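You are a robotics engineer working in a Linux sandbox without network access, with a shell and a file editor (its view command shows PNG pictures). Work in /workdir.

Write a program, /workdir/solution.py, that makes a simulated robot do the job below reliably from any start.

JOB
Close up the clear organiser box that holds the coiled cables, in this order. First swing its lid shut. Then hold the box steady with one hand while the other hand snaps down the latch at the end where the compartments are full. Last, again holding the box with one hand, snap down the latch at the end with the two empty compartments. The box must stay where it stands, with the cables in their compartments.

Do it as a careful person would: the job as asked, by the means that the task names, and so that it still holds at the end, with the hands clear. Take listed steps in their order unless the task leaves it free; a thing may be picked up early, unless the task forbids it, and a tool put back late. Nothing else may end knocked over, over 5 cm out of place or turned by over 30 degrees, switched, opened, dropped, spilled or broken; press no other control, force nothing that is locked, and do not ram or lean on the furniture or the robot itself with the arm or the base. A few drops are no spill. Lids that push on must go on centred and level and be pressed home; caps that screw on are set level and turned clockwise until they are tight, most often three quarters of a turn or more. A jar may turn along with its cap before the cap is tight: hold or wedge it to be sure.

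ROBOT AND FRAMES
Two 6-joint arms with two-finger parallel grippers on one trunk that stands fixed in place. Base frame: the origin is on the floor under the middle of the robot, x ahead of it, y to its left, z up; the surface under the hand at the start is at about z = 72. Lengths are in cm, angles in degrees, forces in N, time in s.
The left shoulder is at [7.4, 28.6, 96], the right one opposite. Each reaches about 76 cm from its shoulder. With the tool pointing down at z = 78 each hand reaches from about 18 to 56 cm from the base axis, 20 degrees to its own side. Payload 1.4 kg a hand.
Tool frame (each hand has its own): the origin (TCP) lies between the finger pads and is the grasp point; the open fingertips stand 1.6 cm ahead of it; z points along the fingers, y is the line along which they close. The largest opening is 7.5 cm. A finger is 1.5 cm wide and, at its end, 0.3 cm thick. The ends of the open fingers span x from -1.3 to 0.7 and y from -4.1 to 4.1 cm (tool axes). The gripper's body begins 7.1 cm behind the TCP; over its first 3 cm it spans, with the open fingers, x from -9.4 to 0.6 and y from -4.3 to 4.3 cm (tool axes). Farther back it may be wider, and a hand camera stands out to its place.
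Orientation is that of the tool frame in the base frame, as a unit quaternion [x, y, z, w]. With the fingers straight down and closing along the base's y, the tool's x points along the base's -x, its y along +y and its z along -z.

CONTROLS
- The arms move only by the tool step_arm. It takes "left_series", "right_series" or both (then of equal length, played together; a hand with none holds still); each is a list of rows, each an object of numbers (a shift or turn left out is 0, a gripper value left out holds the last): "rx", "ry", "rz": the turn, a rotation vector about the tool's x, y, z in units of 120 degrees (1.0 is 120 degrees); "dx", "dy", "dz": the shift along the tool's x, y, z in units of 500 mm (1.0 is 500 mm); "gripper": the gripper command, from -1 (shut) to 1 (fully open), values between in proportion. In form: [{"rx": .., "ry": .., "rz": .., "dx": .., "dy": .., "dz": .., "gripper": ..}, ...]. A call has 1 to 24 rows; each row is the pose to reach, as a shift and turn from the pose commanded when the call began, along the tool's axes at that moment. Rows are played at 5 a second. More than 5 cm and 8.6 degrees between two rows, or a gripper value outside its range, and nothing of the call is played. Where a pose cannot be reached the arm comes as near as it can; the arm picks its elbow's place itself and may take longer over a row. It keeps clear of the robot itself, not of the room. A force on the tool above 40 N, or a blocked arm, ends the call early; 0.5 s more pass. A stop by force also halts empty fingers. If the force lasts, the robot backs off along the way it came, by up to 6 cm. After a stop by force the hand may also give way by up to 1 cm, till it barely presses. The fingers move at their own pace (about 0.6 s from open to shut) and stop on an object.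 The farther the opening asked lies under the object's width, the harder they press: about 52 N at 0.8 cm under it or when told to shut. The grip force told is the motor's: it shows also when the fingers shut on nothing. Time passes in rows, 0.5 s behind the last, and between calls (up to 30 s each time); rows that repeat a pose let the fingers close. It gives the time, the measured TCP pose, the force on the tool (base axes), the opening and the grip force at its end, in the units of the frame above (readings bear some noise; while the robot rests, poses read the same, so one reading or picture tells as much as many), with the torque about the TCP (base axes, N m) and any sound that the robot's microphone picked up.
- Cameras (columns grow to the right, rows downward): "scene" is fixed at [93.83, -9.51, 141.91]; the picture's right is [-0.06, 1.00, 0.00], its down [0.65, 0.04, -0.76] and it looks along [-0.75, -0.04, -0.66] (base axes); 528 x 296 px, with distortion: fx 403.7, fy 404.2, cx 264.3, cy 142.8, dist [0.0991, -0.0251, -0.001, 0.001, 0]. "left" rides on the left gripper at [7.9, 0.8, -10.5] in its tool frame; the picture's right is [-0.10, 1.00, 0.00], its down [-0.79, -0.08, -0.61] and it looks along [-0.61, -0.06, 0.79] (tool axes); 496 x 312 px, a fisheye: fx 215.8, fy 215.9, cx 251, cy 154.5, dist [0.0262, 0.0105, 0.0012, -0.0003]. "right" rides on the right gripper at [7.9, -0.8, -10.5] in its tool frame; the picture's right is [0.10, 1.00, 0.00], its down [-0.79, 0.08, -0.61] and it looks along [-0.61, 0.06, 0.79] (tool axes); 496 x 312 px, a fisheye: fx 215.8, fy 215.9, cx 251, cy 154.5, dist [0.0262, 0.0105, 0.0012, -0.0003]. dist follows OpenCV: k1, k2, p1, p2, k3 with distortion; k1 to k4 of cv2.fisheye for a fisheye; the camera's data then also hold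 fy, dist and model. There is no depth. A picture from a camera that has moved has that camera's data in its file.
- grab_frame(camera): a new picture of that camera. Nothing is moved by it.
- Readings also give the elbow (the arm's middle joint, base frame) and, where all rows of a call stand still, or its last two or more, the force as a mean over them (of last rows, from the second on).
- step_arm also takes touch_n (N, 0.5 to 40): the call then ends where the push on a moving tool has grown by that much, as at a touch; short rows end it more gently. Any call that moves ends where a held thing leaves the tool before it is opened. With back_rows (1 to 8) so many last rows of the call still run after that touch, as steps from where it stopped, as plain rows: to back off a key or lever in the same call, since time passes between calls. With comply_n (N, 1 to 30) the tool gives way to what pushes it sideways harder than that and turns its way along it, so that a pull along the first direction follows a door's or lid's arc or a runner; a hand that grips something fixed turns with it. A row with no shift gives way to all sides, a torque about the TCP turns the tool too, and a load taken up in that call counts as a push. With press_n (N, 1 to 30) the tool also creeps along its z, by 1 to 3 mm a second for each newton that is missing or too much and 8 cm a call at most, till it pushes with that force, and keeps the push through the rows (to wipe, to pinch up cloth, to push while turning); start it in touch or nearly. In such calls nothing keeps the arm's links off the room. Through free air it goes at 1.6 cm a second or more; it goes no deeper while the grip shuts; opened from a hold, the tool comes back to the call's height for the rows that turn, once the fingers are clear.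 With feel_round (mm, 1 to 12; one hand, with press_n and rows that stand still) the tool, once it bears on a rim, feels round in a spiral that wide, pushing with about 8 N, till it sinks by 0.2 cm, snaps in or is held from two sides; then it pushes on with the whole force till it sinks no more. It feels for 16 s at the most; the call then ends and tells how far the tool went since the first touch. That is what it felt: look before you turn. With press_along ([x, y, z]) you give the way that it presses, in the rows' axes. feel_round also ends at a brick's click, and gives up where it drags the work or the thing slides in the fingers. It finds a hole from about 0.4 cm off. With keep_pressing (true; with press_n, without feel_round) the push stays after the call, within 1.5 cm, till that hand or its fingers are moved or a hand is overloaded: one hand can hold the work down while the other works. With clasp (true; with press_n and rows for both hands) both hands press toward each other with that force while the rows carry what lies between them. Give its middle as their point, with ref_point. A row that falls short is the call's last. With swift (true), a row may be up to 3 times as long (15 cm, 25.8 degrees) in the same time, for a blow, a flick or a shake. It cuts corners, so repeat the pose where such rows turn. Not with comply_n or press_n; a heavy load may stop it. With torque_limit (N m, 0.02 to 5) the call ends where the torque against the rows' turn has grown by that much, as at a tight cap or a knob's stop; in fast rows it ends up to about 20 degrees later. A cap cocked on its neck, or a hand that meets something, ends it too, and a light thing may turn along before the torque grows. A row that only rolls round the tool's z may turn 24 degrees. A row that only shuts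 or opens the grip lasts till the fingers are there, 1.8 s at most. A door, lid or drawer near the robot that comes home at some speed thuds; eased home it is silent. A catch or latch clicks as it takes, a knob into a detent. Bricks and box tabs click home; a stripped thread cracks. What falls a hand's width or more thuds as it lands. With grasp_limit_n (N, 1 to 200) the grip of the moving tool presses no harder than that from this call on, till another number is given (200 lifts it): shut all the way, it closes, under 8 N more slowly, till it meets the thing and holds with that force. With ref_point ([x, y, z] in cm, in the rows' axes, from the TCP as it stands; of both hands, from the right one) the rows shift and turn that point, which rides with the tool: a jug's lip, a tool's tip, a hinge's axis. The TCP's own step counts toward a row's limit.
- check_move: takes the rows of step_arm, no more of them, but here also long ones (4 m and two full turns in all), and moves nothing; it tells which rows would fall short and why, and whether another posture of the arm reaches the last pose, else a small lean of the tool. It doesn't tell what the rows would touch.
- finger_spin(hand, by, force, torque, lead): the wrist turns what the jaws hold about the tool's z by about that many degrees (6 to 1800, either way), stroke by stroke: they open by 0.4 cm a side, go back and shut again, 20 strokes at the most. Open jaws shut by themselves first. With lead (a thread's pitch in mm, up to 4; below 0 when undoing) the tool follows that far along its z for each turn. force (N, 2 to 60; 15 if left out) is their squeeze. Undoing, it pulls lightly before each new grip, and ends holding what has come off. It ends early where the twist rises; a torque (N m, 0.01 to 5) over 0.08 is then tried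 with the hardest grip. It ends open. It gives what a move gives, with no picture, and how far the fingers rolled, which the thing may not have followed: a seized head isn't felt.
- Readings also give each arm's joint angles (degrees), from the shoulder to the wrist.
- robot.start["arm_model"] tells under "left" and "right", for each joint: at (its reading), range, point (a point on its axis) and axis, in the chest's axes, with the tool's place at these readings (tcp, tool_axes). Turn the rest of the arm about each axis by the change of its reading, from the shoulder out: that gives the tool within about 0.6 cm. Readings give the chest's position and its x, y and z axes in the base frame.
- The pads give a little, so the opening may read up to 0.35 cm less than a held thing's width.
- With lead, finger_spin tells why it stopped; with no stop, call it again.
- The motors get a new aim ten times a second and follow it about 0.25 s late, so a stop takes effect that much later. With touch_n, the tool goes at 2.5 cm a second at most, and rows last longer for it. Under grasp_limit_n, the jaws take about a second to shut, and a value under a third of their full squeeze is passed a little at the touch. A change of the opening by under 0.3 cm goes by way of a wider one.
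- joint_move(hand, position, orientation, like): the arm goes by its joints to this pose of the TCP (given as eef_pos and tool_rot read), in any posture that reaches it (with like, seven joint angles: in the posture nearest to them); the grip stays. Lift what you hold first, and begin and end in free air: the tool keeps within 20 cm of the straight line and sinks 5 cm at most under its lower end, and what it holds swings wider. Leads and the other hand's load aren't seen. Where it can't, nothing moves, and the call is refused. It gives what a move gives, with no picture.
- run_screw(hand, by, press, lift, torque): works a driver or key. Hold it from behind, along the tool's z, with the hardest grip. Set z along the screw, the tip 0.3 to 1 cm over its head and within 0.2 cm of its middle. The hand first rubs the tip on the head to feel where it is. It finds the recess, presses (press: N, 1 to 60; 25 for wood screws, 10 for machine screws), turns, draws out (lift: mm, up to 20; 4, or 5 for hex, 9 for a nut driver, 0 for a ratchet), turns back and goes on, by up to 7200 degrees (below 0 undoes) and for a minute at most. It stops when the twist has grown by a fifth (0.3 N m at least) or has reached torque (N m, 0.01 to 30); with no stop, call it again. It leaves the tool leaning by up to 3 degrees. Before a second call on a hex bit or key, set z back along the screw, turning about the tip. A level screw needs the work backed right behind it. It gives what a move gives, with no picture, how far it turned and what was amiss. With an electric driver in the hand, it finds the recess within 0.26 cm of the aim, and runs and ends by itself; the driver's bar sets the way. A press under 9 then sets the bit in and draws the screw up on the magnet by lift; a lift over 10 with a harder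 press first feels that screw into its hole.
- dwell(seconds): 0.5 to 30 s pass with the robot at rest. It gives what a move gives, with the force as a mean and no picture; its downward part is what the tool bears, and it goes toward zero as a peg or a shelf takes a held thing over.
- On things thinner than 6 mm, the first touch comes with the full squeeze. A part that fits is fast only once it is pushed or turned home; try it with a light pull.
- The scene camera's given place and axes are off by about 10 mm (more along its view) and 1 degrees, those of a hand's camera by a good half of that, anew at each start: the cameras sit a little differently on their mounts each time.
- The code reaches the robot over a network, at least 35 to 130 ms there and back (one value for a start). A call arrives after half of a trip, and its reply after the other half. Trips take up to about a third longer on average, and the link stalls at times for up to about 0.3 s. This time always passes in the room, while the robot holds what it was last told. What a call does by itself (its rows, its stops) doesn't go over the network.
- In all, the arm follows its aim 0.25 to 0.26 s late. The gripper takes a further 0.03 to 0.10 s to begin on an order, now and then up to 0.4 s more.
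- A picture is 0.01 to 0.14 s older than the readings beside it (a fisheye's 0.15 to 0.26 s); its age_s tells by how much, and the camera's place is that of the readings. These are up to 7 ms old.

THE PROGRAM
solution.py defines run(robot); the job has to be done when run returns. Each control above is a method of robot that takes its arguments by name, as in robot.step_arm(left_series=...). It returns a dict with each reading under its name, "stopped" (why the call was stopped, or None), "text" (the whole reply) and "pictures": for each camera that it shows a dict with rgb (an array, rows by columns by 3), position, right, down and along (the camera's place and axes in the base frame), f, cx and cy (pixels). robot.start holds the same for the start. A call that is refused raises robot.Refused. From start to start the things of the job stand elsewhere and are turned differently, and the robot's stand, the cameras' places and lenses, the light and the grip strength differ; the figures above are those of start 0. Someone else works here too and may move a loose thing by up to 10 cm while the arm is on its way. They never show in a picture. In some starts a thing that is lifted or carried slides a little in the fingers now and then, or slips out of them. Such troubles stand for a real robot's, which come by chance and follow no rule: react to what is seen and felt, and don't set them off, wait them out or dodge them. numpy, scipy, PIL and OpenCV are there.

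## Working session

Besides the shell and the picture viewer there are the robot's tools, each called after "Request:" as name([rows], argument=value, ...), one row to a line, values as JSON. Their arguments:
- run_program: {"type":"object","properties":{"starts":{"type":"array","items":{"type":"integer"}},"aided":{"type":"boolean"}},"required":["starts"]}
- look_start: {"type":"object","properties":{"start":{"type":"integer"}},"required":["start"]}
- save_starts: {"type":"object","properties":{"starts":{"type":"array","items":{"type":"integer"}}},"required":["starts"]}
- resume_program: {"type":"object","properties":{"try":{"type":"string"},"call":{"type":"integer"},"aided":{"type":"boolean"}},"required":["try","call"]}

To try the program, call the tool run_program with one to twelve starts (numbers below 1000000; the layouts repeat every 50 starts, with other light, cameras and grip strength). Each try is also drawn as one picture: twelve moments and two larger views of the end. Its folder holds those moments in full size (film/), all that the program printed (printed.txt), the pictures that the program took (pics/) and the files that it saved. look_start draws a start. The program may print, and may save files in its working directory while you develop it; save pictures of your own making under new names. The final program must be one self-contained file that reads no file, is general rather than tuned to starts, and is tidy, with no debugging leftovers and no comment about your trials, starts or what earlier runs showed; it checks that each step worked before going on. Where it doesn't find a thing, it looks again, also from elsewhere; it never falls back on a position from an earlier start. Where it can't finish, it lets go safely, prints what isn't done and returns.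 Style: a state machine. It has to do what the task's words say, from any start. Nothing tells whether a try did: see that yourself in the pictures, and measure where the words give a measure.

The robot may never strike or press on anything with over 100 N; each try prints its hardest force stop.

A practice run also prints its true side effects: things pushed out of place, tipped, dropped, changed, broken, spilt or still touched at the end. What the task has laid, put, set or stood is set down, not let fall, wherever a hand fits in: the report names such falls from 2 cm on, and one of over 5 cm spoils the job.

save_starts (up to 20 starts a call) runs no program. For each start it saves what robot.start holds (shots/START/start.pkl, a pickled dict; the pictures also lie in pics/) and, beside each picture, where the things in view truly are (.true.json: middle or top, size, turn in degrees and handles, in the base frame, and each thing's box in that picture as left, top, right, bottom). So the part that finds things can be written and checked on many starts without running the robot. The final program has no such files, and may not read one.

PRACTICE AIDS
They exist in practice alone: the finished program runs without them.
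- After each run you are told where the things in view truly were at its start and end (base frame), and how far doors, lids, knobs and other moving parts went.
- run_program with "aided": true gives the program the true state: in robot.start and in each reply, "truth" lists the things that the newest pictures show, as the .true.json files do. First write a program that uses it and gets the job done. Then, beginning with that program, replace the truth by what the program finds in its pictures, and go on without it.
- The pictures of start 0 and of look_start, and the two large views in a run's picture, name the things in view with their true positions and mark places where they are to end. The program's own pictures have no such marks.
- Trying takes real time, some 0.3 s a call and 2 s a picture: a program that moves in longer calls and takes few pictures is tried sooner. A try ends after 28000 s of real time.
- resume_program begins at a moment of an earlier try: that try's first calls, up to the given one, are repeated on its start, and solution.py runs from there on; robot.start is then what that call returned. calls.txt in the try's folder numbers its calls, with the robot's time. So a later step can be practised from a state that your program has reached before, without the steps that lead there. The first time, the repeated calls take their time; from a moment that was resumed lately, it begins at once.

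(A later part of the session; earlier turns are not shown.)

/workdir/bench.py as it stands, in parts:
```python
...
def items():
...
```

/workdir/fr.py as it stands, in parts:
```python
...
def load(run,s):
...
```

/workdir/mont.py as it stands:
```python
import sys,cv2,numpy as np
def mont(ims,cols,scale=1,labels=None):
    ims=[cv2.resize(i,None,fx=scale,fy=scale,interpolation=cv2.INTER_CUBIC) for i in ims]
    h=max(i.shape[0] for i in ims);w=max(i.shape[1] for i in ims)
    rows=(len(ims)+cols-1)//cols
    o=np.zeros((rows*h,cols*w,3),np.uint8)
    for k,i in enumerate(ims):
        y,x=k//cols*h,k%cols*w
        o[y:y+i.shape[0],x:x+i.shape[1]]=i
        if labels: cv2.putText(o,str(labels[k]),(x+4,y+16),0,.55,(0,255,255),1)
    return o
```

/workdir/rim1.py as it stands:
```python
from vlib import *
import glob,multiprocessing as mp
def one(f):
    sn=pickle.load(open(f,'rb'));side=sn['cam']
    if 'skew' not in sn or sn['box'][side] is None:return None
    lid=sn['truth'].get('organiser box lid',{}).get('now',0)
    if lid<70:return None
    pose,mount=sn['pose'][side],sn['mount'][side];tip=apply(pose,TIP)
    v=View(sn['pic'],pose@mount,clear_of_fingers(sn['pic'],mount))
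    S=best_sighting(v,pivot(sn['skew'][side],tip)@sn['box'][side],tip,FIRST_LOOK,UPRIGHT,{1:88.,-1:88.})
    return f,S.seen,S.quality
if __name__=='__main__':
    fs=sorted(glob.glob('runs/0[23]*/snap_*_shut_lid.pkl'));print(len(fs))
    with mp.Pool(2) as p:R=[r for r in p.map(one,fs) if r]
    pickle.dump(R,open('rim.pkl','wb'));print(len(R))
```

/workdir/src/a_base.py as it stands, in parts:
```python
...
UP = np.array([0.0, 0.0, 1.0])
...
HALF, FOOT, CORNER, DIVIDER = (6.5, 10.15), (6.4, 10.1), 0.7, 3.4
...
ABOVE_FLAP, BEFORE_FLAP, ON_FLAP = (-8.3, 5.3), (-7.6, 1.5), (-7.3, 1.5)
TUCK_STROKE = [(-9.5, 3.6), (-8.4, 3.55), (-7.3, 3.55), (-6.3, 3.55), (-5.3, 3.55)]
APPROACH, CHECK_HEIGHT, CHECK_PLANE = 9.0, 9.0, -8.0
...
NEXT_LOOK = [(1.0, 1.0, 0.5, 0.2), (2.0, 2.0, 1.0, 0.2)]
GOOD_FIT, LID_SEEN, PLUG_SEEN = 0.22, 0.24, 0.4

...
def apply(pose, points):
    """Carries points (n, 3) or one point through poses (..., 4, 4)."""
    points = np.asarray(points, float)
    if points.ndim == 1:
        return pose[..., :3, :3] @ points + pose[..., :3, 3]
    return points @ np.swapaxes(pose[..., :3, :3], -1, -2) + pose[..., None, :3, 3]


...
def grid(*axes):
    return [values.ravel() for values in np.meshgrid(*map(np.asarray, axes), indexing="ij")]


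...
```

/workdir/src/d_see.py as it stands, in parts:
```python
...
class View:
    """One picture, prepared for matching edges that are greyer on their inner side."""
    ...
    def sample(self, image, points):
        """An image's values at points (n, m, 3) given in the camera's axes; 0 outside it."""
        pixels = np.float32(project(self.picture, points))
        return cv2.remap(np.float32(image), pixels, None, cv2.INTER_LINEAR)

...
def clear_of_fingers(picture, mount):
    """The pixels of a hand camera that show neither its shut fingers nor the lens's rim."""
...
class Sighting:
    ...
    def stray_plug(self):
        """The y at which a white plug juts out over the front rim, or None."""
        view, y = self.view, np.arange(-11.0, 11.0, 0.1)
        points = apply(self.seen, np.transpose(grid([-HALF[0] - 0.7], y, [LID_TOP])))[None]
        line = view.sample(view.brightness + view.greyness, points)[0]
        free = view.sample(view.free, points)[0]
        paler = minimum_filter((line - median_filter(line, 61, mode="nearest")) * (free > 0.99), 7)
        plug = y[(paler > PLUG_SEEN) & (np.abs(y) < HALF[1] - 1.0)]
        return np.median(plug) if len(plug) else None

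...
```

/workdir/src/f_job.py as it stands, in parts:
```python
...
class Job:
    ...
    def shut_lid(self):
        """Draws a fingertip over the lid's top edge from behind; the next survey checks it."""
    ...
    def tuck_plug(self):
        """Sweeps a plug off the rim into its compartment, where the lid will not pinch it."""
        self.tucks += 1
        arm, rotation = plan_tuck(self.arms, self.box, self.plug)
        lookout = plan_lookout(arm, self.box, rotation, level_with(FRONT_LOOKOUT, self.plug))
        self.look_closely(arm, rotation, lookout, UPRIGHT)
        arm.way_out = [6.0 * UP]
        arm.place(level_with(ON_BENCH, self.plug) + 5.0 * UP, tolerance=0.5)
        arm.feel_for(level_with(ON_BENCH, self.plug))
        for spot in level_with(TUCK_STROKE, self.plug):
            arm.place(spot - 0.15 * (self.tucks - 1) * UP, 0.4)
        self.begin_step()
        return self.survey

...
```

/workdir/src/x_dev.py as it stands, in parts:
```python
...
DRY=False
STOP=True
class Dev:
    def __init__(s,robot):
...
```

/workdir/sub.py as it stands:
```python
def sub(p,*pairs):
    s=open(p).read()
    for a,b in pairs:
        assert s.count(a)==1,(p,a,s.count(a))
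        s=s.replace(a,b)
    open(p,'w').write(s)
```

Request:
run_program(starts=[287,337], aided=true)

```text
start 287: the program ran to its end; ended at 178 s after 124 calls; force stops 0; side effects: coil plug c was pushed out of place; picture: runs/040_start287/film.png
truly, at the start (base frame, cm): organiser box lid middle [66.1, 2.3, 81.3], turned to 86.4 degrees (shut 0.0, open 200.0); clear organiser box middle [59.4, 4.1, 73.3], turned -105.0 degrees; coiled ivory cable small plug middle [52.9, 5.9, 75.2], turned 136.0 degrees; front left coiled white cable wide plug middle [56.8, 12.1, 73.4], turned 14.0 degrees; coiled ivory cable middle [56.4, 5.1, 72.8]; front left coiled white cable middle [58.3, 11.1, 72.7]; front left coiled white cable small plug middle [60.1, 12.8, 73.4], turned 21.0 degrees; coiled ivory cable wide plug middle [58.1, 3.7, 73.5], turned -174.0 degrees
truly, at the end (base frame, cm): organiser box lid middle [59.9, 4.0, 75.3], turned to -0.0 degrees (shut 0.0, open 200.0); clear organiser box middle [59.7, 4.0, 73.3], turned -104.0 degrees; front left coiled white cable wide plug middle [57.1, 11.9, 73.4], turned 16.0 degrees; coiled ivory cable small plug middle [54.2, 4.5, 73.8], turned 163.0 degrees; front left coiled white cable middle [58.6, 11.1, 72.7]; front left coiled white cable small plug middle [60.3, 12.7, 73.4], turned 21.0 degrees; right bench drawer middle [31.5, -24.2, 59.3], slid to 0.0 (shut 0.0, open 36.0); coiled ivory cable middle [56.8, 4.9, 72.8]; coiled ivory cable wide plug middle [58.4, 3.6, 73.5], turned -173.0 degrees; back left coiled white cable small plug middle [63.3, 11.5, 73.5], turned 116.0 degrees
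truly, parts that move: organiser box lid turns from 0 (shut) to 200 (open) degrees: 86.4 at the start, -0 to 87.2 on the way, -0 at the end; right bench drawer slides from 0 (shut) to 360 (open) mm: 0 at the start, 0 to 0 on the way, 0 at the end; left bench drawer slides from 0 (shut) to 360 (open) mm: 0 at the start, 0 to 0 on the way, 0 at the end; left organiser box latch turns from 0 (shut) to 110 (open) degrees: 88 at the start, 88 to 88 on the way, 88 at the end; right organiser box latch turns from 0 (shut) to 110 (open) degrees: 88 at the start, 88 to 88 on the way, 88 at the end
Not done: snap the full end's latch, snap the empty end's latch

start 337: the program ran to its end; ended at 118 s after 84 calls; force stops 0; side effects: none; picture: runs/040_start337/film.png
truly, at the start (base frame, cm): organiser box lid middle [66.1, 2.3, 81.3], turned to 86.4 degrees (shut 0.0, open 200.0); clear organiser box middle [59.4, 4.1, 73.3], turned -105.0 degrees; coiled ivory cable small plug middle [52.9, 5.9, 75.2], turned 136.0 degrees; front left coiled white cable wide plug middle [56.8, 12.1, 73.4], turned 14.0 degrees; coiled ivory cable middle [56.4, 5.1, 72.8]; coiled ivory cable wide plug middle [58.1, 3.7, 73.5], turned -174.0 degrees; right bench drawer middle [31.5, -24.2, 59.3], slid to 0.0 (shut 0.0, open 36.0); front left coiled white cable middle [58.3, 11.2, 72.7]; front left coiled white cable small plug middle [60.1, 12.8, 73.4], turned 21.0 degrees
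truly, at the end (base frame, cm): organiser box lid middle [59.3, 4.2, 75.6], turned to 2.5 degrees (shut 0.0, open 200.0); clear organiser box middle [59.1, 4.2, 73.3], turned -106.0 degrees; coiled ivory cable small plug middle [53.0, 5.6, 75.0], turned 144.0 degrees; front left coiled white cable wide plug middle [56.6, 12.2, 73.4], turned 14.0 degrees; front left coiled white cable middle [58.2, 11.3, 72.7]; front left coiled white cable small plug middle [60.0, 12.9, 73.4], turned 20.0 degrees; right bench drawer middle [31.5, -24.2, 59.3], slid to 0.0 (shut 0.0, open 36.0); coiled ivory cable middle [56.2, 5.2, 72.8]; coiled ivory cable wide plug middle [57.8, 3.8, 73.4], turned -174.0 degrees; back left coiled white cable small plug middle [62.9, 11.6, 73.5], turned 115.0 degrees
truly, parts that move: organiser box lid turns from 0 (shut) to 200 (open) degrees: 86.4 at the start, 2.5 to 86.5 on the way, 2.5 at the end; right bench drawer slides from 0 (shut) to 360 (open) mm: 0 at the start, 0 to 0 on the way, 0 at the end; left bench drawer slides from 0 (shut) to 360 (open) mm: 0 at the start, 0 to 0 on the way, 0 at the end; left organiser box latch turns from 0 (shut) to 110 (open) degrees: 88 at the start, 88 to 88 on the way, 88 at the end; right organiser box latch turns from 0 (shut) to 110 (open) degrees: 88 at the start, 88 to 88 on the way, 88 at the end
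Not done: snap the full end's latch, snap the empty end's latch
```

```bash
cd /workdir && for s in 287 337; do python lg.py 040_start$s full | cut -c1-190 | head -52 | grep -v "^press"; done; python -c "
import pickle,glob
for f in sorted(glob.glob('runs/040_start287/snap*.pkl'))[::5]:
    print(pickle.load(open(f,'rb'))['truth']['coiled ivory cable small plug'])"
```

```text
#### 040_start287
== prepare 16.8 [86.4, N, N] d[0. 0.] 0 p0,0
== survey 20.5 [86.4, N, N] d[0. 0.] 0 p0,0 [60.38 3.86] -14.2 true [59.63 4.04] -15.0 lid 86.0 full 0.65
see 7 left q 0.55 lid 84 u0.59 chg [0.19 -0.51 0.62] vs true [0.96 -0.49 0.62] skew [-0. 0.1 -1.3] tilt 55 e84
PLUG 0.24999999999996003 [-6.98 0.06 3.2 ] 136.0
== shut_lid 38.6 [86.4, 88, N] d[0. 0.] 0 p0,0,0
see 8 left q 0.51 lid 84 u0.53 chg [-0.66 0.37 0.66] vs true [0.3 -0.13 0.66] skew [-1. 0.5 -1.9] tilt 30 e90
tuck [-10.25 0.18 5.81] [-6.98 0.06 3.2 ] 136.0 [86.4, 88, 88] d[0. 0.] 0 p0,0,0
steps 2.2/0.11 1.8/-0.09 1.4/-0.20 1.0/0.07 0.6/0 0.2/-0.02 -0.2/-0.03 -0.6/0.11 -1.0/0.48 -1.4/0.87 0.5/-0.24 [86.4, 88, 88] d[0. 0.] 0 p0,0,0
FELT [0. 0. -0.53] at [-11.12 0.35 -0.03] [1.34 -0.62 -3.58] e103 [86.4, 88, 88] d[0. 0.] 0 p0,0,0
tuck [-9.56 0.25 3.55] [-6.98 0.06 3.2 ] 136.0 [86.4, 88, 88] d[0. 0.] 0 p0,0,0
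tuck [-8.39 0.17 3.51] [-6.98 0.06 3.2 ] 136.0 [86.4, 88, 88] d[0. 0.] 0 p0,0,0
tuck [-7.21 0.3 3.64] [-6.59 -0.25 3.1 ] 144.0 [86.4, 88, 88] d[0. 0.] 0 p0,0,0
tuck [-6.04 0.24 3.72] [-6.59 -0.14 3.2 ] 142.0 [87.1, 88, 88] d[0.32 -0.01] 1 p0,-1,0
tuck [-5.4 0.24 3.51] [-6.59 -0.14 3.2 ] 143.0 [87.2, 88, 88] d[0.32 -0.01] 1 p0,-1,0
== tuck_plug 78.4 [87.2, 88, 88] d[0.32 -0.01] 1 p0,-1,0
== survey 86.5 [87.2, 88, 88] d[0.32 -0.01] 1 p0,-1,0 [60.7 3.78] -13.7 true [59.93 3.94] -14.0 lid 86.0 full 1.32
see 12 left q 0.56 lid 85 u0.58 chg [0.25 -0.52 0.64] vs true [1.04 -0.49 0.64] skew [0.2 0.2 -1.2] tilt 55 e83
PLUG -0.300000000000038 [-6.59 -0.14 3.1 ] 143.0
== shut_lid 103.9 [87.2, 88, 88] d[0.32 -0.01] 1 p0,-1,0
see 13 left q 0.45 lid 86 u0.31 chg [-0.84 0.38 0.26] vs true [0.2 -0.11 0.26] skew [-1.6 -0.6 -1.9] tilt 25 e87
tuck [-10.48 -0.17 5.55] [-6.59 -0.14 3.1 ] 143.0 [87.2, 88, 88] d[0.32 -0.01] 1 p0,-1,0
steps 2.2/0.12 1.8/0.19 1.4/0.07 1.0/0.22 0.6/0 0.2/-0.02 -0.2/-0.04 -0.6/0.34 -1.0/0.69 -1.4/1.08 0.7/-0.28 [87.2, 88, 88] d[0.32 -0.01] 1 p0,-1,0
FELT [0. 0. -0.32] at [-10.82 -0.21 0.18] [1.68 -0.56 -4.85] e104 [87.2, 88, 88] d[0.32 -0.01] 1 p0,-1,0
tuck [-9.53 -0.25 3.5 ] [-6.59 -0.14 3.1 ] 143.0 [87.2, 88, 88] d[0.32 -0.01] 1 p0,-1,0
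tuck [-8.3 -0.36 3.49] [-6.59 -0.14 3.1 ] 143.0 [87.2, 88, 88] d[0.32 -0.01] 1 p0,-1,0
tuck [-7.35 -0.32 3.54] [-6.33 -0.38 3.1 ] 149.0 [87.2, 88, 88] d[0.32 -0.01] 1 p0,-1,0
tuck [-6.29 -0.31 3.51] [-5.7 -0.85 1.9 ] 163.0 [87.2, 88, 88] d[0.32 -0.01] 1 p0,-1,0
tuck [-5.3 -0.38 3.4 ] [-5.7 -0.85 1.9 ] 163.0 [87.2, 88, 88] d[0.32 -0.01] 1 p0,-1,0
== tuck_plug 137.2 [87.2, 88, 88] d[0.32 -0.01] 1 p0,-1,0
== survey 145.3 [87.2, 88, 88] d[0.32 -0.01] 1 p0,-1,0 [60.64 3.8 ] -13.7 true [59.93 3.94] -14.0 lid 86.0 full 2.00
see 17 left q 0.57 lid 85 u0.59 chg [0.3 -0.58 0.66] vs true [1.02 -0.54 0.66] skew [0.1 0.2 -1.3] tilt 55 e83
PLUG N [-5.7 -0.85 1.9 ] 163.0
step_arm 169.4 N ['heard: thud']
== shut_lid 169.4 [0, 88, 88] d[0.32 -0.01] 1 p0,-1,0
== survey 177.7 [0, 88, 88] d[0.32 -0.01] 1 p0,-1,0 [60.5 3.73] -14.1 true [59.93 3.94] -14.0 lid 0 full 2.29
END 177.7 [0, 88, 88] d[0.32 -0.01] 1 p0,-1,0
#### 040_start337
== prepare 16.7 [86.4, N, N] d[0. 0.] 0 p0,0
== survey 20.4 [86.4, N, N] d[0. 0.] 0 p0,0 [60.48 3.75] -14.6 true [59.63 4.04] -15.0 lid 86.0 full 0.69
see 7 left q 0.57 lid 84 u0.64 chg [0.18 -0.36 0.57] vs true [1.08 -0.42 0.57] skew [0.1 -0.1 -1.1] tilt 55 e84
PLUG 0.1999999999999602 [-6.98 0.06 3.2 ] 136.0
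== shut_lid 38.9 [86.4, 88, N] d[0. 0.] 0 p0,0,0
see 8 left q 0.59 lid 84 u0.68 chg [-0.72 0.03 0.54] vs true [0.36 -0.4 0.54] skew [-0.7 0.4 -1.1] tilt 30 e76
tuck [-10.63 0.05 5.18] [-6.98 0.06 3.2 ] 136.0 [86.4, 88, 88] d[0. 0.] 0 p0,0,0
steps 2.2/-0.01 1.8/0 1.4/-0.04 1.0/-0.24 0.6/0.08 0.2/-0.05 -0.2/0.03 -0.6/0.17 -1.0/0.55 -1.4/0.96 0.6/-0.55 [86.4, 88, 88] d[0. 0.] 0 p0,0,0
FELT [0. 0. -0.44] at [-10.89 0.21 0.06] [0.7 -0.26 -2.53] e87 [86.4, 88, 88] d[0. 0.] 0 p0,0,0
tuck [-9.47 0.21 3.68] [-6.98 0.06 3.2 ] 136.0 [86.4, 88, 88] d[0. 0.] 0 p0,0,0
tuck [-8.3 0.13 3.58] [-6.98 0.06 3.2 ] 136.0 [86.4, 88, 88] d[0. 0.] 0 p0,0,0
tuck [-7.28 0.12 3.66] [-6.22 -0.46 3. ] 149.0 [86.4, 88, 88] d[0. 0.] 0 p0,0,0
tuck [-6.19 0.12 3.67] [-6.02 -0.51 2.9 ] 146.0 [86.5, 88, 88] d[-0.32 0.01] -1 p-1,0,-1
tuck [-5.34 0.14 3.48] [-6.39 -0.31 3.1 ] 145.0 [86.5, 88, 88] d[-0.32 0.01] -1 p-1,0,-1
== tuck_plug 78.6 [86.5, 88, 88] d[-0.32 0.01] -1 p-1,0,-1
== survey 86.5 [86.5, 88, 88] d[-0.32 0.01] -1 p-1,0,-1 [60.09 3.91] -15.0 true [59.33 4.13] -16.0 lid 86.0 full 1.30
see 12 left q 0.62 lid 83 u0.65 chg [0.49 -0.58 0.99] vs true [1.29 -0.57 0.99] skew [1.6 0.7 -0.7] tilt 55 e82
PLUG N [-6.39 -0.31 3.1 ] 145.0
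== shut_lid 110.2 [2.5, 88, 88] d[-0.32 0.01] -1 p-1,-1,-1
== survey 118.3 [2.5, 88, 88] d[-0.32 0.01] -1 p-1,-1,-1 [60.11 3.86] -15.6 true [59.33 4.13] -16.0 lid 0 full 1.70
END 118.3 [2.5, 88, 88] d[-0.32 0.01] -1 p-1,-1,-1
{'name': 'coiled ivory cable small plug', 'centre': [52.9, 5.9, 75.2], 'size': [1.1, 0.6, 2.8], 'yaw': 136.0, 'tilt': 99, 'foot_top_z': [74.6, 75.7]}
{'name': 'coiled ivory cable small plug', 'centre': [52.9, 5.9, 75.2], 'size': [1.1, 0.6, 2.8], 'yaw': 136.0, 'tilt': 99, 'foot_top_z': [74.6, 75.7]}
{'name': 'coiled ivory cable small plug', 'centre': [53.5, 5.4, 75.1], 'size': [1.1, 0.6, 2.8], 'yaw': 143.0, 'tilt': 100, 'foot_top_z': [74.6, 75.7]}
{'name': 'coiled ivory cable small plug', 'centre': [54.2, 4.5, 73.9], 'size': [1.1, 0.6, 2.8], 'yaw': 163.0, 'tilt': 88, 'foot_top_z': [73.5, 74.2]}
{'name': 'coiled ivory cable small plug', 'centre': [54.2, 4.5, 73.8], 'size': [1.1, 0.6, 2.8], 'yaw': 163.0, 'tilt': 88, 'foot_top_z': [73.5, 74.2]}
```

```bash
cd /workdir && cat > rim3.py <<'E'
from vlib import *
from rim1 import one
import os
R=[r for r in pickle.load(open('rim.pkl','rb')) if 'tuck' not in r[0]]
have={r[0] for r in R}
R+=[r for r in(one(f) for f in sorted(glob.glob('runs/04*/snap_*shut_lid.pkl')) if f not in have) if r];pickle.dump(R,open('rim.pkl','wb'))
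res={}
for f,seen,q in R:
    sn=pickle.load(open(f,'rb'));v=View(sn['pic'],free=clear_of_fingers(sn['pic'],sn['mount'][sn['cam']]))
    y=np.arange(-11,11,.1)
    pos=sn['truth'].get('coiled ivory cable small plug',{'centre':[0,0,0]})['centre'][2]>74.6
    for u in(-6.6,-6.7,-6.8,-6.9,-7.0):
      for n in(5,7):
        P=apply(seen,np.transpose(grid([u],y,[3.25])))[None];fr=v.sample(v.free,P)[0]
        line=v.sample(v.brightness+v.greyness,P)[0]
        p=minimum_filter((line-median_filter(line,61,mode='nearest'))*(fr>.99),n)[19:-19].max()
        res.setdefault((u,n),{}).setdefault(pos,[]).append(p)
for w,r in res.items():print(w,np.sort(r[True])[:4],np.sort(r[False])[-5:])
E
export OMP_NUM_THREADS=1 OPENBLAS_NUM_THREADS=1; python rim3.py
```

```text
(-6.6, 5) [0.87 0.99 1.   1.01] [0.99 1.   1.05 1.16 1.34]
(-6.6, 7) [0.78 0.91 0.96 0.96] [0.69 0.7  0.88 0.97 0.98]
(-6.7, 5) [0.8  0.93 1.05 1.08] [0.6  0.64 0.82 0.94 1.14]
(-6.7, 7) [0.8  0.93 1.03 1.06] [0.42 0.45 0.54 0.76 0.81]
(-6.8, 5) [0.84 0.98 1.06 1.06] [0.25 0.26 0.27 0.28 0.52]
(-6.8, 7) [0.83 0.96 1.02 1.04] [0.18 0.18 0.23 0.23 0.52]
(-6.9, 5) [0.87 1.01 1.09 1.1 ] [0.13 0.14 0.15 0.25 0.28]
(-6.9, 7) [0.87 0.99 1.07 1.07] [0.12 0.14 0.14 0.17 0.22]
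(-7.0, 5) [0.93 0.94 1.05 1.12] [0.13 0.13 0.14 0.21 0.23]
(-7.0, 7) [0.91 0.92 1.03 1.1 ] [0.12 0.12 0.13 0.16 0.19]
```

```bash
cd /workdir && python - <<'E'
from sub import sub
sub('src/d_see.py',('[-HALF[0] - 0.7]','[-HALF[0] - 0.4]'))
sub('src/a_base.py',('0.22, 0.24, 0.4','0.22, 0.24, 0.55'),
('''TUCK_STROKE = [(-9.5, 3.6), (-8.4, 3.55), (-7.3, 3.55), (-6.3, 3.55), (-5.3, 3.55)]''',
 '''TUCK_STROKE = [(x, 3.35) for x in (-9.5, -8.4, -7.3, -6.4, -5.6)]'''))
sub('src/f_job.py',('spot - 0.15 * (self.tucks - 1) * UP','spot - 0.1 * (self.tucks - 1) * UP'))
sub('src/x_dev.py',("STOP=True\n","STOP=False\n"))
E
sh build.sh x_dev.py
```

```text
(no output)
```

Request:
run_program(starts=[387,437,487,319], aided=true)

```text
start 387: the program ran to its end; ended at 343 s after 218 calls; force stops 0; side effects: coil plug c was pushed out of place; picture: runs/041_start387/film.png
truly, at the start (base frame, cm): organiser box lid middle [66.1, 2.3, 81.3], turned to 86.4 degrees (shut 0.0, open 200.0); clear organiser box middle [59.4, 4.1, 73.3], turned -105.0 degrees; coiled ivory cable small plug middle [52.9, 5.9, 75.2], turned 136.0 degrees; front left coiled white cable wide plug middle [56.8, 12.1, 73.4], turned 14.0 degrees; coiled ivory cable middle [56.4, 5.1, 72.8]; front left coiled white cable middle [58.3, 11.2, 72.7]; coiled ivory cable wide plug middle [58.1, 3.7, 73.5], turned -174.0 degrees; front left coiled white cable small plug middle [60.1, 12.8, 73.4], turned 21.0 degrees; back left coiled white cable small plug middle [63.0, 11.6, 73.5], turned 116.0 degrees; back middle coiled white cable wide plug middle [61.2, 3.4, 73.3], turned 24.0 degrees; back left coiled white cable wide plug middle [64.0, 8.2, 73.7], turned 111.0 degrees
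truly, at the end (base frame, cm): organiser box lid middle [61.4, 3.7, 75.3], turned to -0.0 degrees (shut 0.0, open 200.0); clear organiser box middle [61.2, 3.7, 73.3], turned -103.0 degrees; right organiser box latch middle [53.7, -0.3, 74.4], turned to 0.0 degrees (shut 0.0, open 110.0); right white pillow middle [22.9, -73.2, 79.4]; red cable middle [69.0, -44.5, 72.2]; front left coiled white cable wide plug middle [58.4, 11.3, 73.4], turned 23.0 degrees
truly, parts that move: organiser box lid turns from 0 (shut) to 200 (open) degrees: 86.4 at the start, -0 to 89.6 on the way, -0 at the end; right bench drawer slides from 0 (shut) to 360 (open) mm: 0 at the start, 0 to 0 on the way, 0 at the end; left bench drawer slides from 0 (shut) to 360 (open) mm: 0 at the start, 0 to 0 on the way, 0 at the end; left organiser box latch turns from 0 (shut) to 110 (open) degrees: 88 at the start, -0 to 88 on the way, 0 at the end; right organiser box latch turns from 0 (shut) to 110 (open) degrees: 88 at the start, -0 to 88 on the way, 0 at the end
The box is closed up.

start 437: the program ran to its end; ended at 289 s after 183 calls; force stops 0; side effects: coil plug c was pushed out of place; picture: runs/041_start437/film.png
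truly, at the start (base frame, cm): organiser box lid middle [66.1, 2.3, 81.3], turned to 86.4 degrees (shut 0.0, open 200.0); clear organiser box middle [59.4, 4.1, 73.3], turned -105.0 degrees; coiled ivory cable small plug middle [52.9, 5.9, 75.2], turned 136.0 degrees; front left coiled white cable wide plug middle [56.8, 12.1, 73.4], turned 14.0 degrees; coiled ivory cable middle [56.4, 5.1, 72.8]; front left coiled white cable middle [58.3, 11.1, 72.7]; front left coiled white cable small plug middle [60.1, 12.8, 73.4], turned 21.0 degrees; coiled ivory cable wide plug middle [58.1, 3.7, 73.5], turned -174.0 degrees; back left coiled white cable small plug middle [63.0, 11.5, 73.5], turned 116.0 degrees; back middle coiled white cable wide plug middle [61.2, 3.4, 73.3], turned 24.0 degrees
truly, at the end (base frame, cm): organiser box lid middle [59.5, 4.1, 75.3], turned to -0.0 degrees (shut 0.0, open 200.0); clear organiser box middle [59.4, 4.1, 73.3], turned -105.0 degrees; right organiser box latch middle [51.7, 0.4, 74.4], turned to 0.0 degrees (shut 0.0, open 110.0); right white pillow middle [22.9, -73.2, 79.4]; red cable middle [69.0, -44.5, 72.2]; right bench drawer middle [31.5, -24.2, 59.3], slid to 0.0 (shut 0.0, open 36.0); front left coiled white cable wide plug middle [56.8, 12.0, 73.4], turned 15.0 degrees; front left coiled white cable small plug middle [60.1, 12.8, 73.3], turned 20.0 degrees
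truly, parts that move: organiser box lid turns from 0 (shut) to 200 (open) degrees: 86.4 at the start, -0 to 86.4 on the way, -0 at the end; right bench drawer slides from 0 (shut) to 360 (open) mm: 0 at the start, 0 to 0 on the way, 0 at the end; left bench drawer slides from 0 (shut) to 360 (open) mm: 0 at the start, 0 to 0 on the way, 0 at the end; left organiser box latch turns from 0 (shut) to 110 (open) degrees: 88 at the start, 0 to 88 on the way, 0 at the end; right organiser box latch turns from 0 (shut) to 110 (open) degrees: 88 at the start, -0 to 88 on the way, 0 at the end
The box is closed up.

start 487: the program ran to its end; ended at 340 s after 213 calls; force stops 0; side effects: coil plug c was pushed out of place; picture: runs/041_start487/film.png
truly, at the start (base frame, cm): organiser box lid middle [66.1, 2.3, 81.3], turned to 86.4 degrees (shut 0.0, open 200.0); clear organiser box middle [59.4, 4.1, 73.3], turned -105.0 degrees; coiled ivory cable small plug middle [52.9, 5.9, 75.2], turned 136.0 degrees; front left coiled white cable wide plug middle [56.8, 12.1, 73.4], turned 14.0 degrees; coiled ivory cable middle [56.4, 5.1, 72.8]; front left coiled white cable middle [58.3, 11.2, 72.7]; coiled ivory cable wide plug middle [58.1, 3.7, 73.5], turned -174.0 degrees; front left coiled white cable small plug middle [60.1, 12.8, 73.4], turned 21.0 degrees; back left coiled white cable small plug middle [63.0, 11.6, 73.5], turned 116.0 degrees; back middle coiled white cable wide plug middle [61.2, 3.4, 73.3], turned 24.0 degrees; back left coiled white cable wide plug middle [64.0, 8.2, 73.7], turned 111.0 degrees; right bench drawer middle [31.5, -24.2, 59.3], slid to 0.0 (shut 0.0, open 36.0)
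truly, at the end (base frame, cm): organiser box lid middle [59.8, 4.0, 75.3], turned to -0.0 degrees (shut 0.0, open 200.0); clear organiser box middle [59.7, 4.0, 73.3], turned -106.0 degrees; right organiser box latch middle [52.0, 0.4, 74.4], turned to 0.0 degrees (shut 0.0, open 110.0); right white pillow middle [22.9, -73.2, 79.4]; red cable middle [69.0, -44.5, 72.2]; front left coiled white cable wide plug middle [57.3, 12.0, 73.5], turned 15.0 degrees
truly, parts that move: organiser box lid turns from 0 (shut) to 200 (open) degrees: 86.4 at the start, -0 to 86.5 on the way, -0 at the end; right bench drawer slides from 0 (shut) to 360 (open) mm: 0 at the start, 0 to 0 on the way, 0 at the end; left bench drawer slides from 0 (shut) to 360 (open) mm: 0 at the start, 0 to 0 on the way, 0 at the end; left organiser box latch turns from 0 (shut) to 110 (open) degrees: 88 at the start, 0 to 88 on the way, 0 at the end; right organiser box latch turns from 0 (shut) to 110 (open) degrees: 88 at the start, -0 to 88 on the way, 0 at the end
The box is closed up.

start 319: the program ran to its end; ended at 354 s after 218 calls; force stops 0; side effects: none; picture: runs/041_start319/film.png
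truly, at the start (base frame, cm): organiser box lid middle [74.0, -5.6, 81.3], turned to 86.2 degrees (shut 0.0, open 200.0); clear organiser box middle [67.3, -3.8, 73.3], turned -105.0 degrees; coiled ivory cable small plug middle [61.9, -3.3, 73.4], turned 161.0 degrees; right bench drawer middle [31.5, -24.2, 59.3], slid to 0.0 (shut 0.0, open 36.0)
truly, at the end (base frame, cm): organiser box lid middle [69.7, -4.8, 75.7], turned to 3.4 degrees (shut 0.0, open 200.0); clear organiser box middle [69.4, -4.7, 73.3], turned -103.0 degrees; left organiser box latch middle [64.5, 2.2, 75.1], turned to -0.0 degrees (shut 0.0, open 110.0); right organiser box latch middle [61.9, -8.7, 75.1], turned to -0.0 degrees (shut 0.0, open 110.0); right white pillow middle [22.9, -73.2, 79.4]; right bench drawer middle [31.5, -24.2, 59.3], slid to 0.0 (shut 0.0, open 36.0); red cable middle [69.0, -44.5, 72.2]
truly, parts that move: organiser box lid turns from 0 (shut) to 200 (open) degrees: 86.2 at the start, 3.3 to 90.2 on the way, 3.4 at the end; right bench drawer slides from 0 (shut) to 360 (open) mm: 0 at the start, 0 to 0 on the way, 0 at the end; fan speed dial turns from 0 (shut) to 240 (open) degrees: 0 at the start, 0 to 0 on the way, 0 at the end; right organiser box latch turns from 0 (shut) to 110 (open) degrees: 88 at the start, -0 to 88 on the way, -0 at the end; left bench drawer slides from 0 (shut) to 360 (open) mm: 0 at the start, 0 to 0 on the way, 0 at the end; left organiser box latch turns from 0 (shut) to 110 (open) degrees: 88 at the start, 0 to 88 on the way, -0 at the end
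Setback: the latch has not snapped
The box is closed up.
```

```bash
cd /workdir && python lg.py 041_start319 full | head -150
```

```text
#### 041_start319
== prepare 16.8 [86.2, N, N] d[0. 0.] 0 p
== survey 20.7 [86.2, N, N] d[0. 0.] 0 p [69.18 -3.65] -15.1 true [67.53 -3.86] -15.0 lid 86.0 full 0.46
see 7 right q 0.34 lid 84 u0.49 chg [-1.13 0.55 0.85] vs true [0.41 1.19 0.85] skew [6.5 0.7 -0.7] tilt 65 e83
PLUG N [-5.59 -0.91 1.4 ] 161.0
step_arm 48.9 N ['heard: click, click']
== shut_lid 52.2 [3.4, N, 0] d[0.8 0.12] 3 p0,0,0
press right [3.4, N, 0] d[0.8 0.12] 3 p0,0,0 [1.7 -8.12 14.19] [-0.35 -0.11 0. ]
== survey 60.5 [3.4, N, 0] d[0.8 0.12] 3 p0,0,0 [70.49 -3.7 ] -11.2 true [68.33 -3.95] -12.0 lid 0 full 0.81
see 11 left q 0.43 lid 0 u0.01 chg [-1.62 -0.75 2.13] vs true [0.45 -0.07 2.13] skew [-0.3 -1.6 -3.8] tilt 55 e69
steps 2.2/-1.05 1.8/-0.22 1.4/0.43 1.0/-0.10 0.6/0.03 0.2/0.10 -0.2/0.30 -0.6/0.69 -1.0/1.07 1.1/0.04 [3.4, 88, 0] d[0.8 0.12] 3 p0,0,0
FELT [0. 0. 0.07] at [-4.85 5.64 3.82] [-1.48 0.37 -0.57] e72 [3.4, 87.9, 0] d[0.8 0.12] 3 p0,0,-1
see 12 left q 0.34 lid 0 u0.01 chg [-0.09 0.1 0.1 ] vs true [0.35 0.02 2.29] skew [-0.5 -2.5 -2.6] tilt 55 e87
== aim_at_flap 100.3 [3.4, 87.9, 0] d[0.8 0.12] 3 p0,0,-1
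see 13 right q 0.37 lid -0 u0.08 chg [-0.71 0.64 2.22] vs true [-0.27 0.55 2.22] skew [4.5 0.6 -2.9] tilt 50 e64
press right [3.3, 87.9, 0] d[0.8 0.12] 3 p0,0,-1 [-3.64 2.59 3.67] [0.62 0.61 -2.72]
press right [3.3, 87.9, 0] d[0.8 0.12] 3 p0,0,-1 [-3.55 2.53 3.5 ] [-0.44 -0.28 -4.46]
== hold_box 111.4 [3.3, 87.9, 0] d[0.8 0.12] 3 p0,0,-1 [-3.64 2.59 3.67] [-3.55 2.53 3.5 ] [-0.44 -0.28 -4.46]
step_arm 113.6 N ['heard: click']
== fold_flap 117.6 [3.3, 8.2, 0] d[0.92 0.05] 3 p0,-2,-2 [-7.25 5.52 2.07]
press left [3.3, 8.3, 0] d[0.92 0.05] 3 p-1,-3,-3 [-7.23 5.57 2.08] [2.4 -0.9 -1.68] hold [-3.32 2.27 3.47] [-1.68 -0.55 -4.03]
press left [3.3, 8.3, 0] d[0.92 0.05] 3 p0,-3,-3 [-7.22 5.58 2.06] [3.05 -1.29 -2.12] hold [-3.32 2.27 3.47] [-1.68 -0.54 -4.03]
press left [3.3, 8.2, 0] d[1.04 -0.02] 2 p-1,-4,-4 [-7.1 5.52 2.01] [4.01 -1.47 -2.78] hold [-3.31 2.18 3.46] [-1.85 -0.27 -4.2 ]
press left [3.3, 8.2, 0] d[1.17 -0.09] 2 p-1,-6,-5 [-6.85 5.59 2.03] [4.63 -1.46 -3.35] hold [-3.28 2.16 3.44] [-2.61 -0.28 -4.14]
press left [3.3, 8.2, 0] d[1.29 -0.17] 1 p-2,-7,-6 [-6.71 5.65 1.98] [6.25 -1.85 -4.34] hold [-3.26 2.14 3.47] [-3.2 -0.18 -4.37]
press left [3.3, 8.2, 0] d[1.44 -0.34] 0 p-2,-9,-8 [-6.47 5.61 2.02] [7.61 -2.05 -5.42] hold [-3.21 2.12 3.42] [-4.16 -0.34 -3.95]
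press left [3.3, 8.2, 0] d[1.44 -0.34] 0 p-2,-9,-8 [-6.51 5.35 2.17] [0.09 0.28 -0.12] hold [-3.08 2.01 3.51] [-1.54 -0.3 -4.28]
press left [3.3, 8.2, 0] d[1.44 -0.34] 0 p-2,-10,-9 [-6.51 5.34 2.17] [-0.06 0.03 0.06]
step_arm 127.7 N ['heard: click']
press right [3.4, 0, 0] d[1.53 -0.31] 0 p-2,-10,-10 [-2.87 1.94 3.85] [0.25 0.49 -0.69]
== snap_flap 134.4 [3.4, 0, 0] d[1.53 -0.31] 0 p-2,-10,-10
see 14 left q 0.34 lid -0 u0.01 chg [0.51 -0.37 1.62] vs true [0.25 0.05 1.62] skew [-0.8 -2.9 -5.2] tilt 60 e60
BULGE 0 cam [-9.73 11.9 12.66] [3.4, 0, 0] d[1.53 -0.31] 0 p-2,-10,-10
== check_latch 146.2 [3.4, 0, 0] d[1.53 -0.31] 0 p-2,-10,-10 {-1: 88} 2
see 15 right q 0.36 lid -0 u0.09 chg [-0.86 0.89 2.08] vs true [-0.66 0.88 2.08] skew [6.5 0.7 -4.7] tilt 50 e64
BULGE 0.25 cam [-6.4 -10.57 14.93] [3.4, 0, 0] d[1.53 -0.31] 0 p-2,-10,-10
== check_latch 157.8 [3.4, 0, 0] d[1.53 -0.31] 0 p-2,-10,-10 {-1: 88, 1: 0} 0
see 16 left q 0.37 lid 0 u0.01 chg [0.75 -0.64 1.66] vs true [0.13 0.3 1.66] skew [-1.1 -1. -6.1] tilt 40 e60
steps 2.2/0.29 1.8/0.37 1.4/0.43 1.0/0.15 0.6/-0.17 0.2/0.19 -0.2/0.55 -0.6/0.94 1.3/0.26 [3.4, 0, 0] d[1.53 -0.31] 0 p-2,-10,-10
FELT [0. 0. 0.34] at [-4.77 -5.59 4.09] [-0.12 0.08 -0.14] e40 [3.4, 0, 0] d[1.53 -0.31] 1 p-2,-11,-13
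see 17 left q 0.41 lid -0 u0.05 chg [-0.73 -0.55 -0.07] vs true [-0.57 -0.3 1.93] skew [-2.1 -1.2 -6.3] tilt 40 e64
== aim_at_flap 188.7 [3.4, 0, 0] d[1.53 -0.31] 1 p-2,-11,-13
see 18 right q 0.34 lid -0 u0.11 chg [-0.72 0.77 2.42] vs true [-0.63 1.03 2.42] skew [0.1 -3.1 -5.2] tilt 45 e53
press right [3.4, 0, 0] d[1.53 -0.31] 1 p-2,-11,-13 [-1.47 -6.36 2.94] [-0.13 0.08 -1.41]
press right [3.3, 0, 0] d[1.63 -0.28] 1 p-2,-11,-14 [-1.55 -6.51 2.71] [-0.21 -0.02 -4.99]
== hold_box 201.2 [3.3, 0, 0] d[1.63 -0.28] 1 p-2,-11,-14 [-1.47 -6.36 2.94] [-1.55 -6.51 2.71] [-0.21 -0.02 -4.99]
== fold_flap 203.4 [3.3, 0, 0] d[1.63 -0.28] 1 p-3,-12,-14 [-7.55 -5.53 1.64]
press left [3.3, 0, 0] d[1.63 -0.28] 1 p-3,-12,-14 [-6.97 -5.65 2.3 ] [-0.06 0.13 -0.24] hold [-1.63 -6.44 2.73] [-0.45 -0.06 -4.97]
press left [3.3, 0, 0] d[1.63 -0.28] 1 p-3,-12,-14 [-6.98 -5.57 2.04] [0.2 -0.13 -0.3 ] hold [-1.63 -6.44 2.72] [-0.47 -0.07 -4.96]
press left [3.3, 0, 0] d[1.63 -0.28] 1 p-3,-12,-14 [-7.04 -5.45 1.39] [0.71 -0.16 -0.56] hold [-1.67 -6.41 2.72] [-0.89 -0.19 -4.88]
press left [3.4, 0, 0] d[1.53 -0.31] 1 p-3,-12,-14 [-6.76 -5.27 1.5 ] [0.87 -0.07 -0.58] hold [-1.77 -6.36 2.7 ] [-1.29 -0.08 -4.95]
press left [3.4, 0, 0] d[1.53 -0.31] 1 p-3,-12,-14 [-6.74 -5.21 1.45] [2.47 -0.64 -1.75] hold [-1.77 -6.33 2.67] [-2.37 -0.41 -4.53]
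press left [3.4, 0, 0] d[1.53 -0.31] 1 p-3,-12,-14 [-6.69 -5.05 1.13] [3.44 -0.99 -1.88] hold [-1.86 -6.36 2.63] [-2.43 0.03 -5.27]
press left [3.4, 0, 0] d[1.53 -0.31] 1 p-3,-12,-14 [-6.68 -5. 0.92] [3.32 -0.68 -1.53] hold [-1.91 -6.36 2.58] [-2.88 -0.17 -5.07]
press left [3.4, 0, 0] d[1.53 -0.31] 1 p-3,-12,-14 [-6.64 -4.99 0.91] [4.33 -0.94 -1.99] hold [-1.9 -6.36 2.61] [-2.8 -0.1 -5.14]
press left [3.4, 0, 0] d[1.53 -0.31] 1 p-3,-12,-14 [-6.6 -4.96 0.93] [4.94 -1.05 -2.2 ] hold [-1.91 -6.35 2.61] [-2.82 -0.13 -5.09]
press left [3.4, 0, 0] d[1.53 -0.31] 1 p-3,-12,-14 [-6.55 -4.96 0.87] [4.94 -0.84 -1.53] hold [-1.92 -6.35 2.61] [-2.84 -0.15 -5.08]
press left [3.4, 0, 0] d[1.63 -0.28] 1 p-3,-12,-14 [-6.53 -4.96 0.87] [6.05 -1.12 -2.16] hold [-1.92 -6.35 2.61] [-2.84 -0.15 -5.09]
press left [3.4, 0, 0] d[1.63 -0.28] 1 p-3,-12,-14 [-6.52 -4.95 0.86] [6.16 -0.89 -2.03] hold [-1.92 -6.35 2.6 ] [-2.91 -0.19 -4.96]
press left [3.4, 0, 0] d[1.63 -0.28] 1 p-3,-12,-14 [-6.7 -5.15 0.8 ] [0.36 0.09 0.06] hold [-1.64 -6.57 2.76] [-0.05 0.14 -5.42]
press left [3.4, 0, 0] d[1.63 -0.28] 1 p-3,-12,-14 [-6.73 -5.25 0.85] [0.23 -0.05 0.04]
press right [3.4, 0, 0] d[1.63 -0.28] 1 p-3,-12,-14 [-1.52 -6.43 3.1 ] [0.52 0.37 -0.79]
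== snap_flap 226.1 [3.4, 0, 0] d[1.63 -0.28] 1 p-3,-12,-14
see 19 right q 0.37 lid 0 u0.03 chg [-0.16 -0.05 2.18] vs true [-0.12 0.21 2.18] skew [2.9 -3.1 -6.3] tilt 50 e62
BULGE 0.30 cam [-8.53 0.25 16.01] [3.4, 0, 0] d[1.63 -0.28] 1 p-3,-12,-14
== check_latch 237.4 [3.4, 0, 0] d[1.63 -0.28] 1 p-3,-12,-14 {1: 0} 0
see 20 right q 0.38 lid 0 u0.05 chg [-0.94 0.72 1.7 ] vs true [-1.09 0.88 1.7 ] skew [6.2 -3. -5.7] tilt 40 e73
BULGE 0.87 cam [-6.5 -9.02 20.47] [3.4, 0, 0] d[1.63 -0.28] 1 p-3,-12,-14
!! the latch has not snapped
== check_latch 248.8 [3.4, 0, 0] d[1.63 -0.28] 1 p-3,-12,-14 {1: 0} 0
== prepare 248.8 [3.4, 0, 0] d[1.63 -0.28] 1 p-3,-12,-14
== survey 253.3 [3.4, 0, 0] d[1.63 -0.28] 1 p-3,-12,-14 [71.28 -3.8 ] -13.9 true [69.03 -4.56] -14.0 lid 0 full 1.06
see 24 left q 0.38 lid 0 u0.06 chg [-1.82 -1.6 1.42] vs true [0.18 -0.33 1.42] skew [1.4 -1. -2. ] tilt 45 e61
== aim_at_flap 272.7 [3.4, 0, 0] d[1.63 -0.28] 1 p-3,-12,-14
see 25 left q 0.37 lid -0 u0.03 chg [0.36 0.64 1.93] vs true [0.53 0.31 1.93] skew [-2. -2.2 -2.7] tilt 55 e49
steps 2.2/0.33 1.8/-0.07 1.4/0.19 1.0/-0.11 0.6/0.01 0.2/0.26 -0.2/0.68 -0.6/1.07 1.5/0.50 [3.4, 0, 0] d[1.63 -0.28] 1 p-3,-12,-14
FELT [0. 0. 0.47] at [-4.69 -5.59 4.22] [-1.47 0.55 0.12] e55 [3.4, 0, 0] d[1.63 -0.28] 1 p-3,-12,-14
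see 26 left q 0.36 lid 0 u0.02 chg [-0.31 -0.43 -0. ] vs true [0.23 -0.11 2.4 ] skew [-2. -1.8 -2.8] tilt 55 e74
== aim_at_flap 304.6 [3.4, 0, 0] d[1.63 -0.28] 1 p-3,-12,-14
see 27 right q 0.32 lid -0 u0.02 chg [-0.4 -0.28 2. ] vs true [0.13 0.03 2. ] skew [3. 1.1 -1.5] tilt 50 e54
press right [3.4, 0, 0] d[1.63 -0.28] 1 p-3,-12,-14 [-1.28 -6.07 3.44] [-0.03 -0.17 -1.66]
press right [3.3, 0, 0] d[1.63 -0.28] 1 p-3,-12,-14 [-0.98 -5.95 3.27] [-0.88 -0.74 -4.27]
== hold_box 315.5 [3.3, 0, 0] d[1.63 -0.28] 1 p-3,-12,-14 [-1.28 -6.07 3.44] [-0.98 -5.95 3.27] [-0.88 -0.74 -4.27]
== fold_flap 317.7 [3.3, 0, 0] d[1.63 -0.28] 1 p-3,-12,-14 [-7.55 -5.5 1.68]
press left [3.3, 0, 0] d[1.63 -0.28] 1 p-3,-12,-14 [-7.18 -5.59 2.19] [0.86 -0.4 -0.82] hold [-1.27 -5.97 3.25] [-1.08 -0.79 -4.59]
press left [3.3, 0, 0] d[1.63 -0.28] 1 p-3,-12,-14 [-7.07 -5.54 1.98] [2.37 -1.21 -1.5 ] hold [-1.27 -5.97 3.25] [-1.07 -0.78 -4.6 ]
press left [3.3, 0, 0] d[1.63 -0.28] 1 p-3,-12,-14 [-7.05 -5.52 1.95] [4.2 -1.89 -2.87] hold [-1.39 -5.97 3.22] [-1.11 -0.59 -4.85]
press left [3.3, 0, 0] d[1.73 -0.26] 1 p-3,-13,-15 [-6.94 -5.5 1.95] [5.57 -2.13 -3.94] hold [-1.75 -5.79 3.19] [-0.95 -0.37 -5.28]
press left [3.3, 0, 0] d[1.95 -0.3 ] 1 p-3,-13,-16 [-6.67 -5.5 1.93] [5.62 -1.8 -4.1 ] hold [-2.05 -5.73 3.19] [-1.52 -0.56 -5.77]
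press left [3.3, 0, 0] d[2.26 -0.32] 2 p-3,-13,-17 [-6.31 -5.53 1.93] [5.19 -1.2 -3.91] hold [-2.42 -5.57 3.18] [-1.13 -0.11 -6.69]
press left [3.3, 0, 0] d[2.26 -0.32] 2 p-3,-14,-17 [-6.34 -5.7 2.07] [1.09 -0.24 -0.92] hold [-1.77 -6.14 3.26] [0.72 0.4 -5.96]
press left [3.3, 0, 0] d[2.26 -0.32] 2 p-3,-14,-17 [-6.35 -5.74 2.09] [0.31 -0.09 -0.17]
press right [3.4, 0, 0] d[2.26 -0.32] 2 p-3,-14,-17 [-1.69 -5.96 3.66] [-0.06 -0.17 -0.1 ]
== snap_flap 334.0 [3.4, 0, 0] d[2.26 -0.32] 2 p-3,-15,-18
see 28 right q 0.34 lid -0 u0.05 chg [0. 0.31 1.58] vs true [-0.08 0.67 1.58] skew [6.6 -2.6 -0.6] tilt 50 e68
BULGE 0.30 cam [-7.89 -17.56 12.97] [3.4, 0, 0] d[2.26 -0.32] 2 p-3,-15,-18
== check_latch 343.8 [3.4, 0, 0] d[2.26 -0.32] 2 p-3,-15,-18 {1: 0} 0
see 29 right q 0.37 lid 0 u0.03 chg [-0.94 -0.47 1.76] vs true [-1.03 0.22 1.76] skew [5.9 -4.6 -1.1] tilt 50 e89
BULGE 0.45 cam [-6.5 -9.13 20.09] [3.4, 0, 0] d[2.26 -0.32] 2 p-3,-15,-18
== check_latch 353.9 [3.4, 0, 0] d[2.26 -0.32] 2 p-3,-15,-18 {1: 0, -1: 0} 0
END 353.9 [3.4, 0, 0] d[2.26 -0.32] 2 p-3,-15,-18
```

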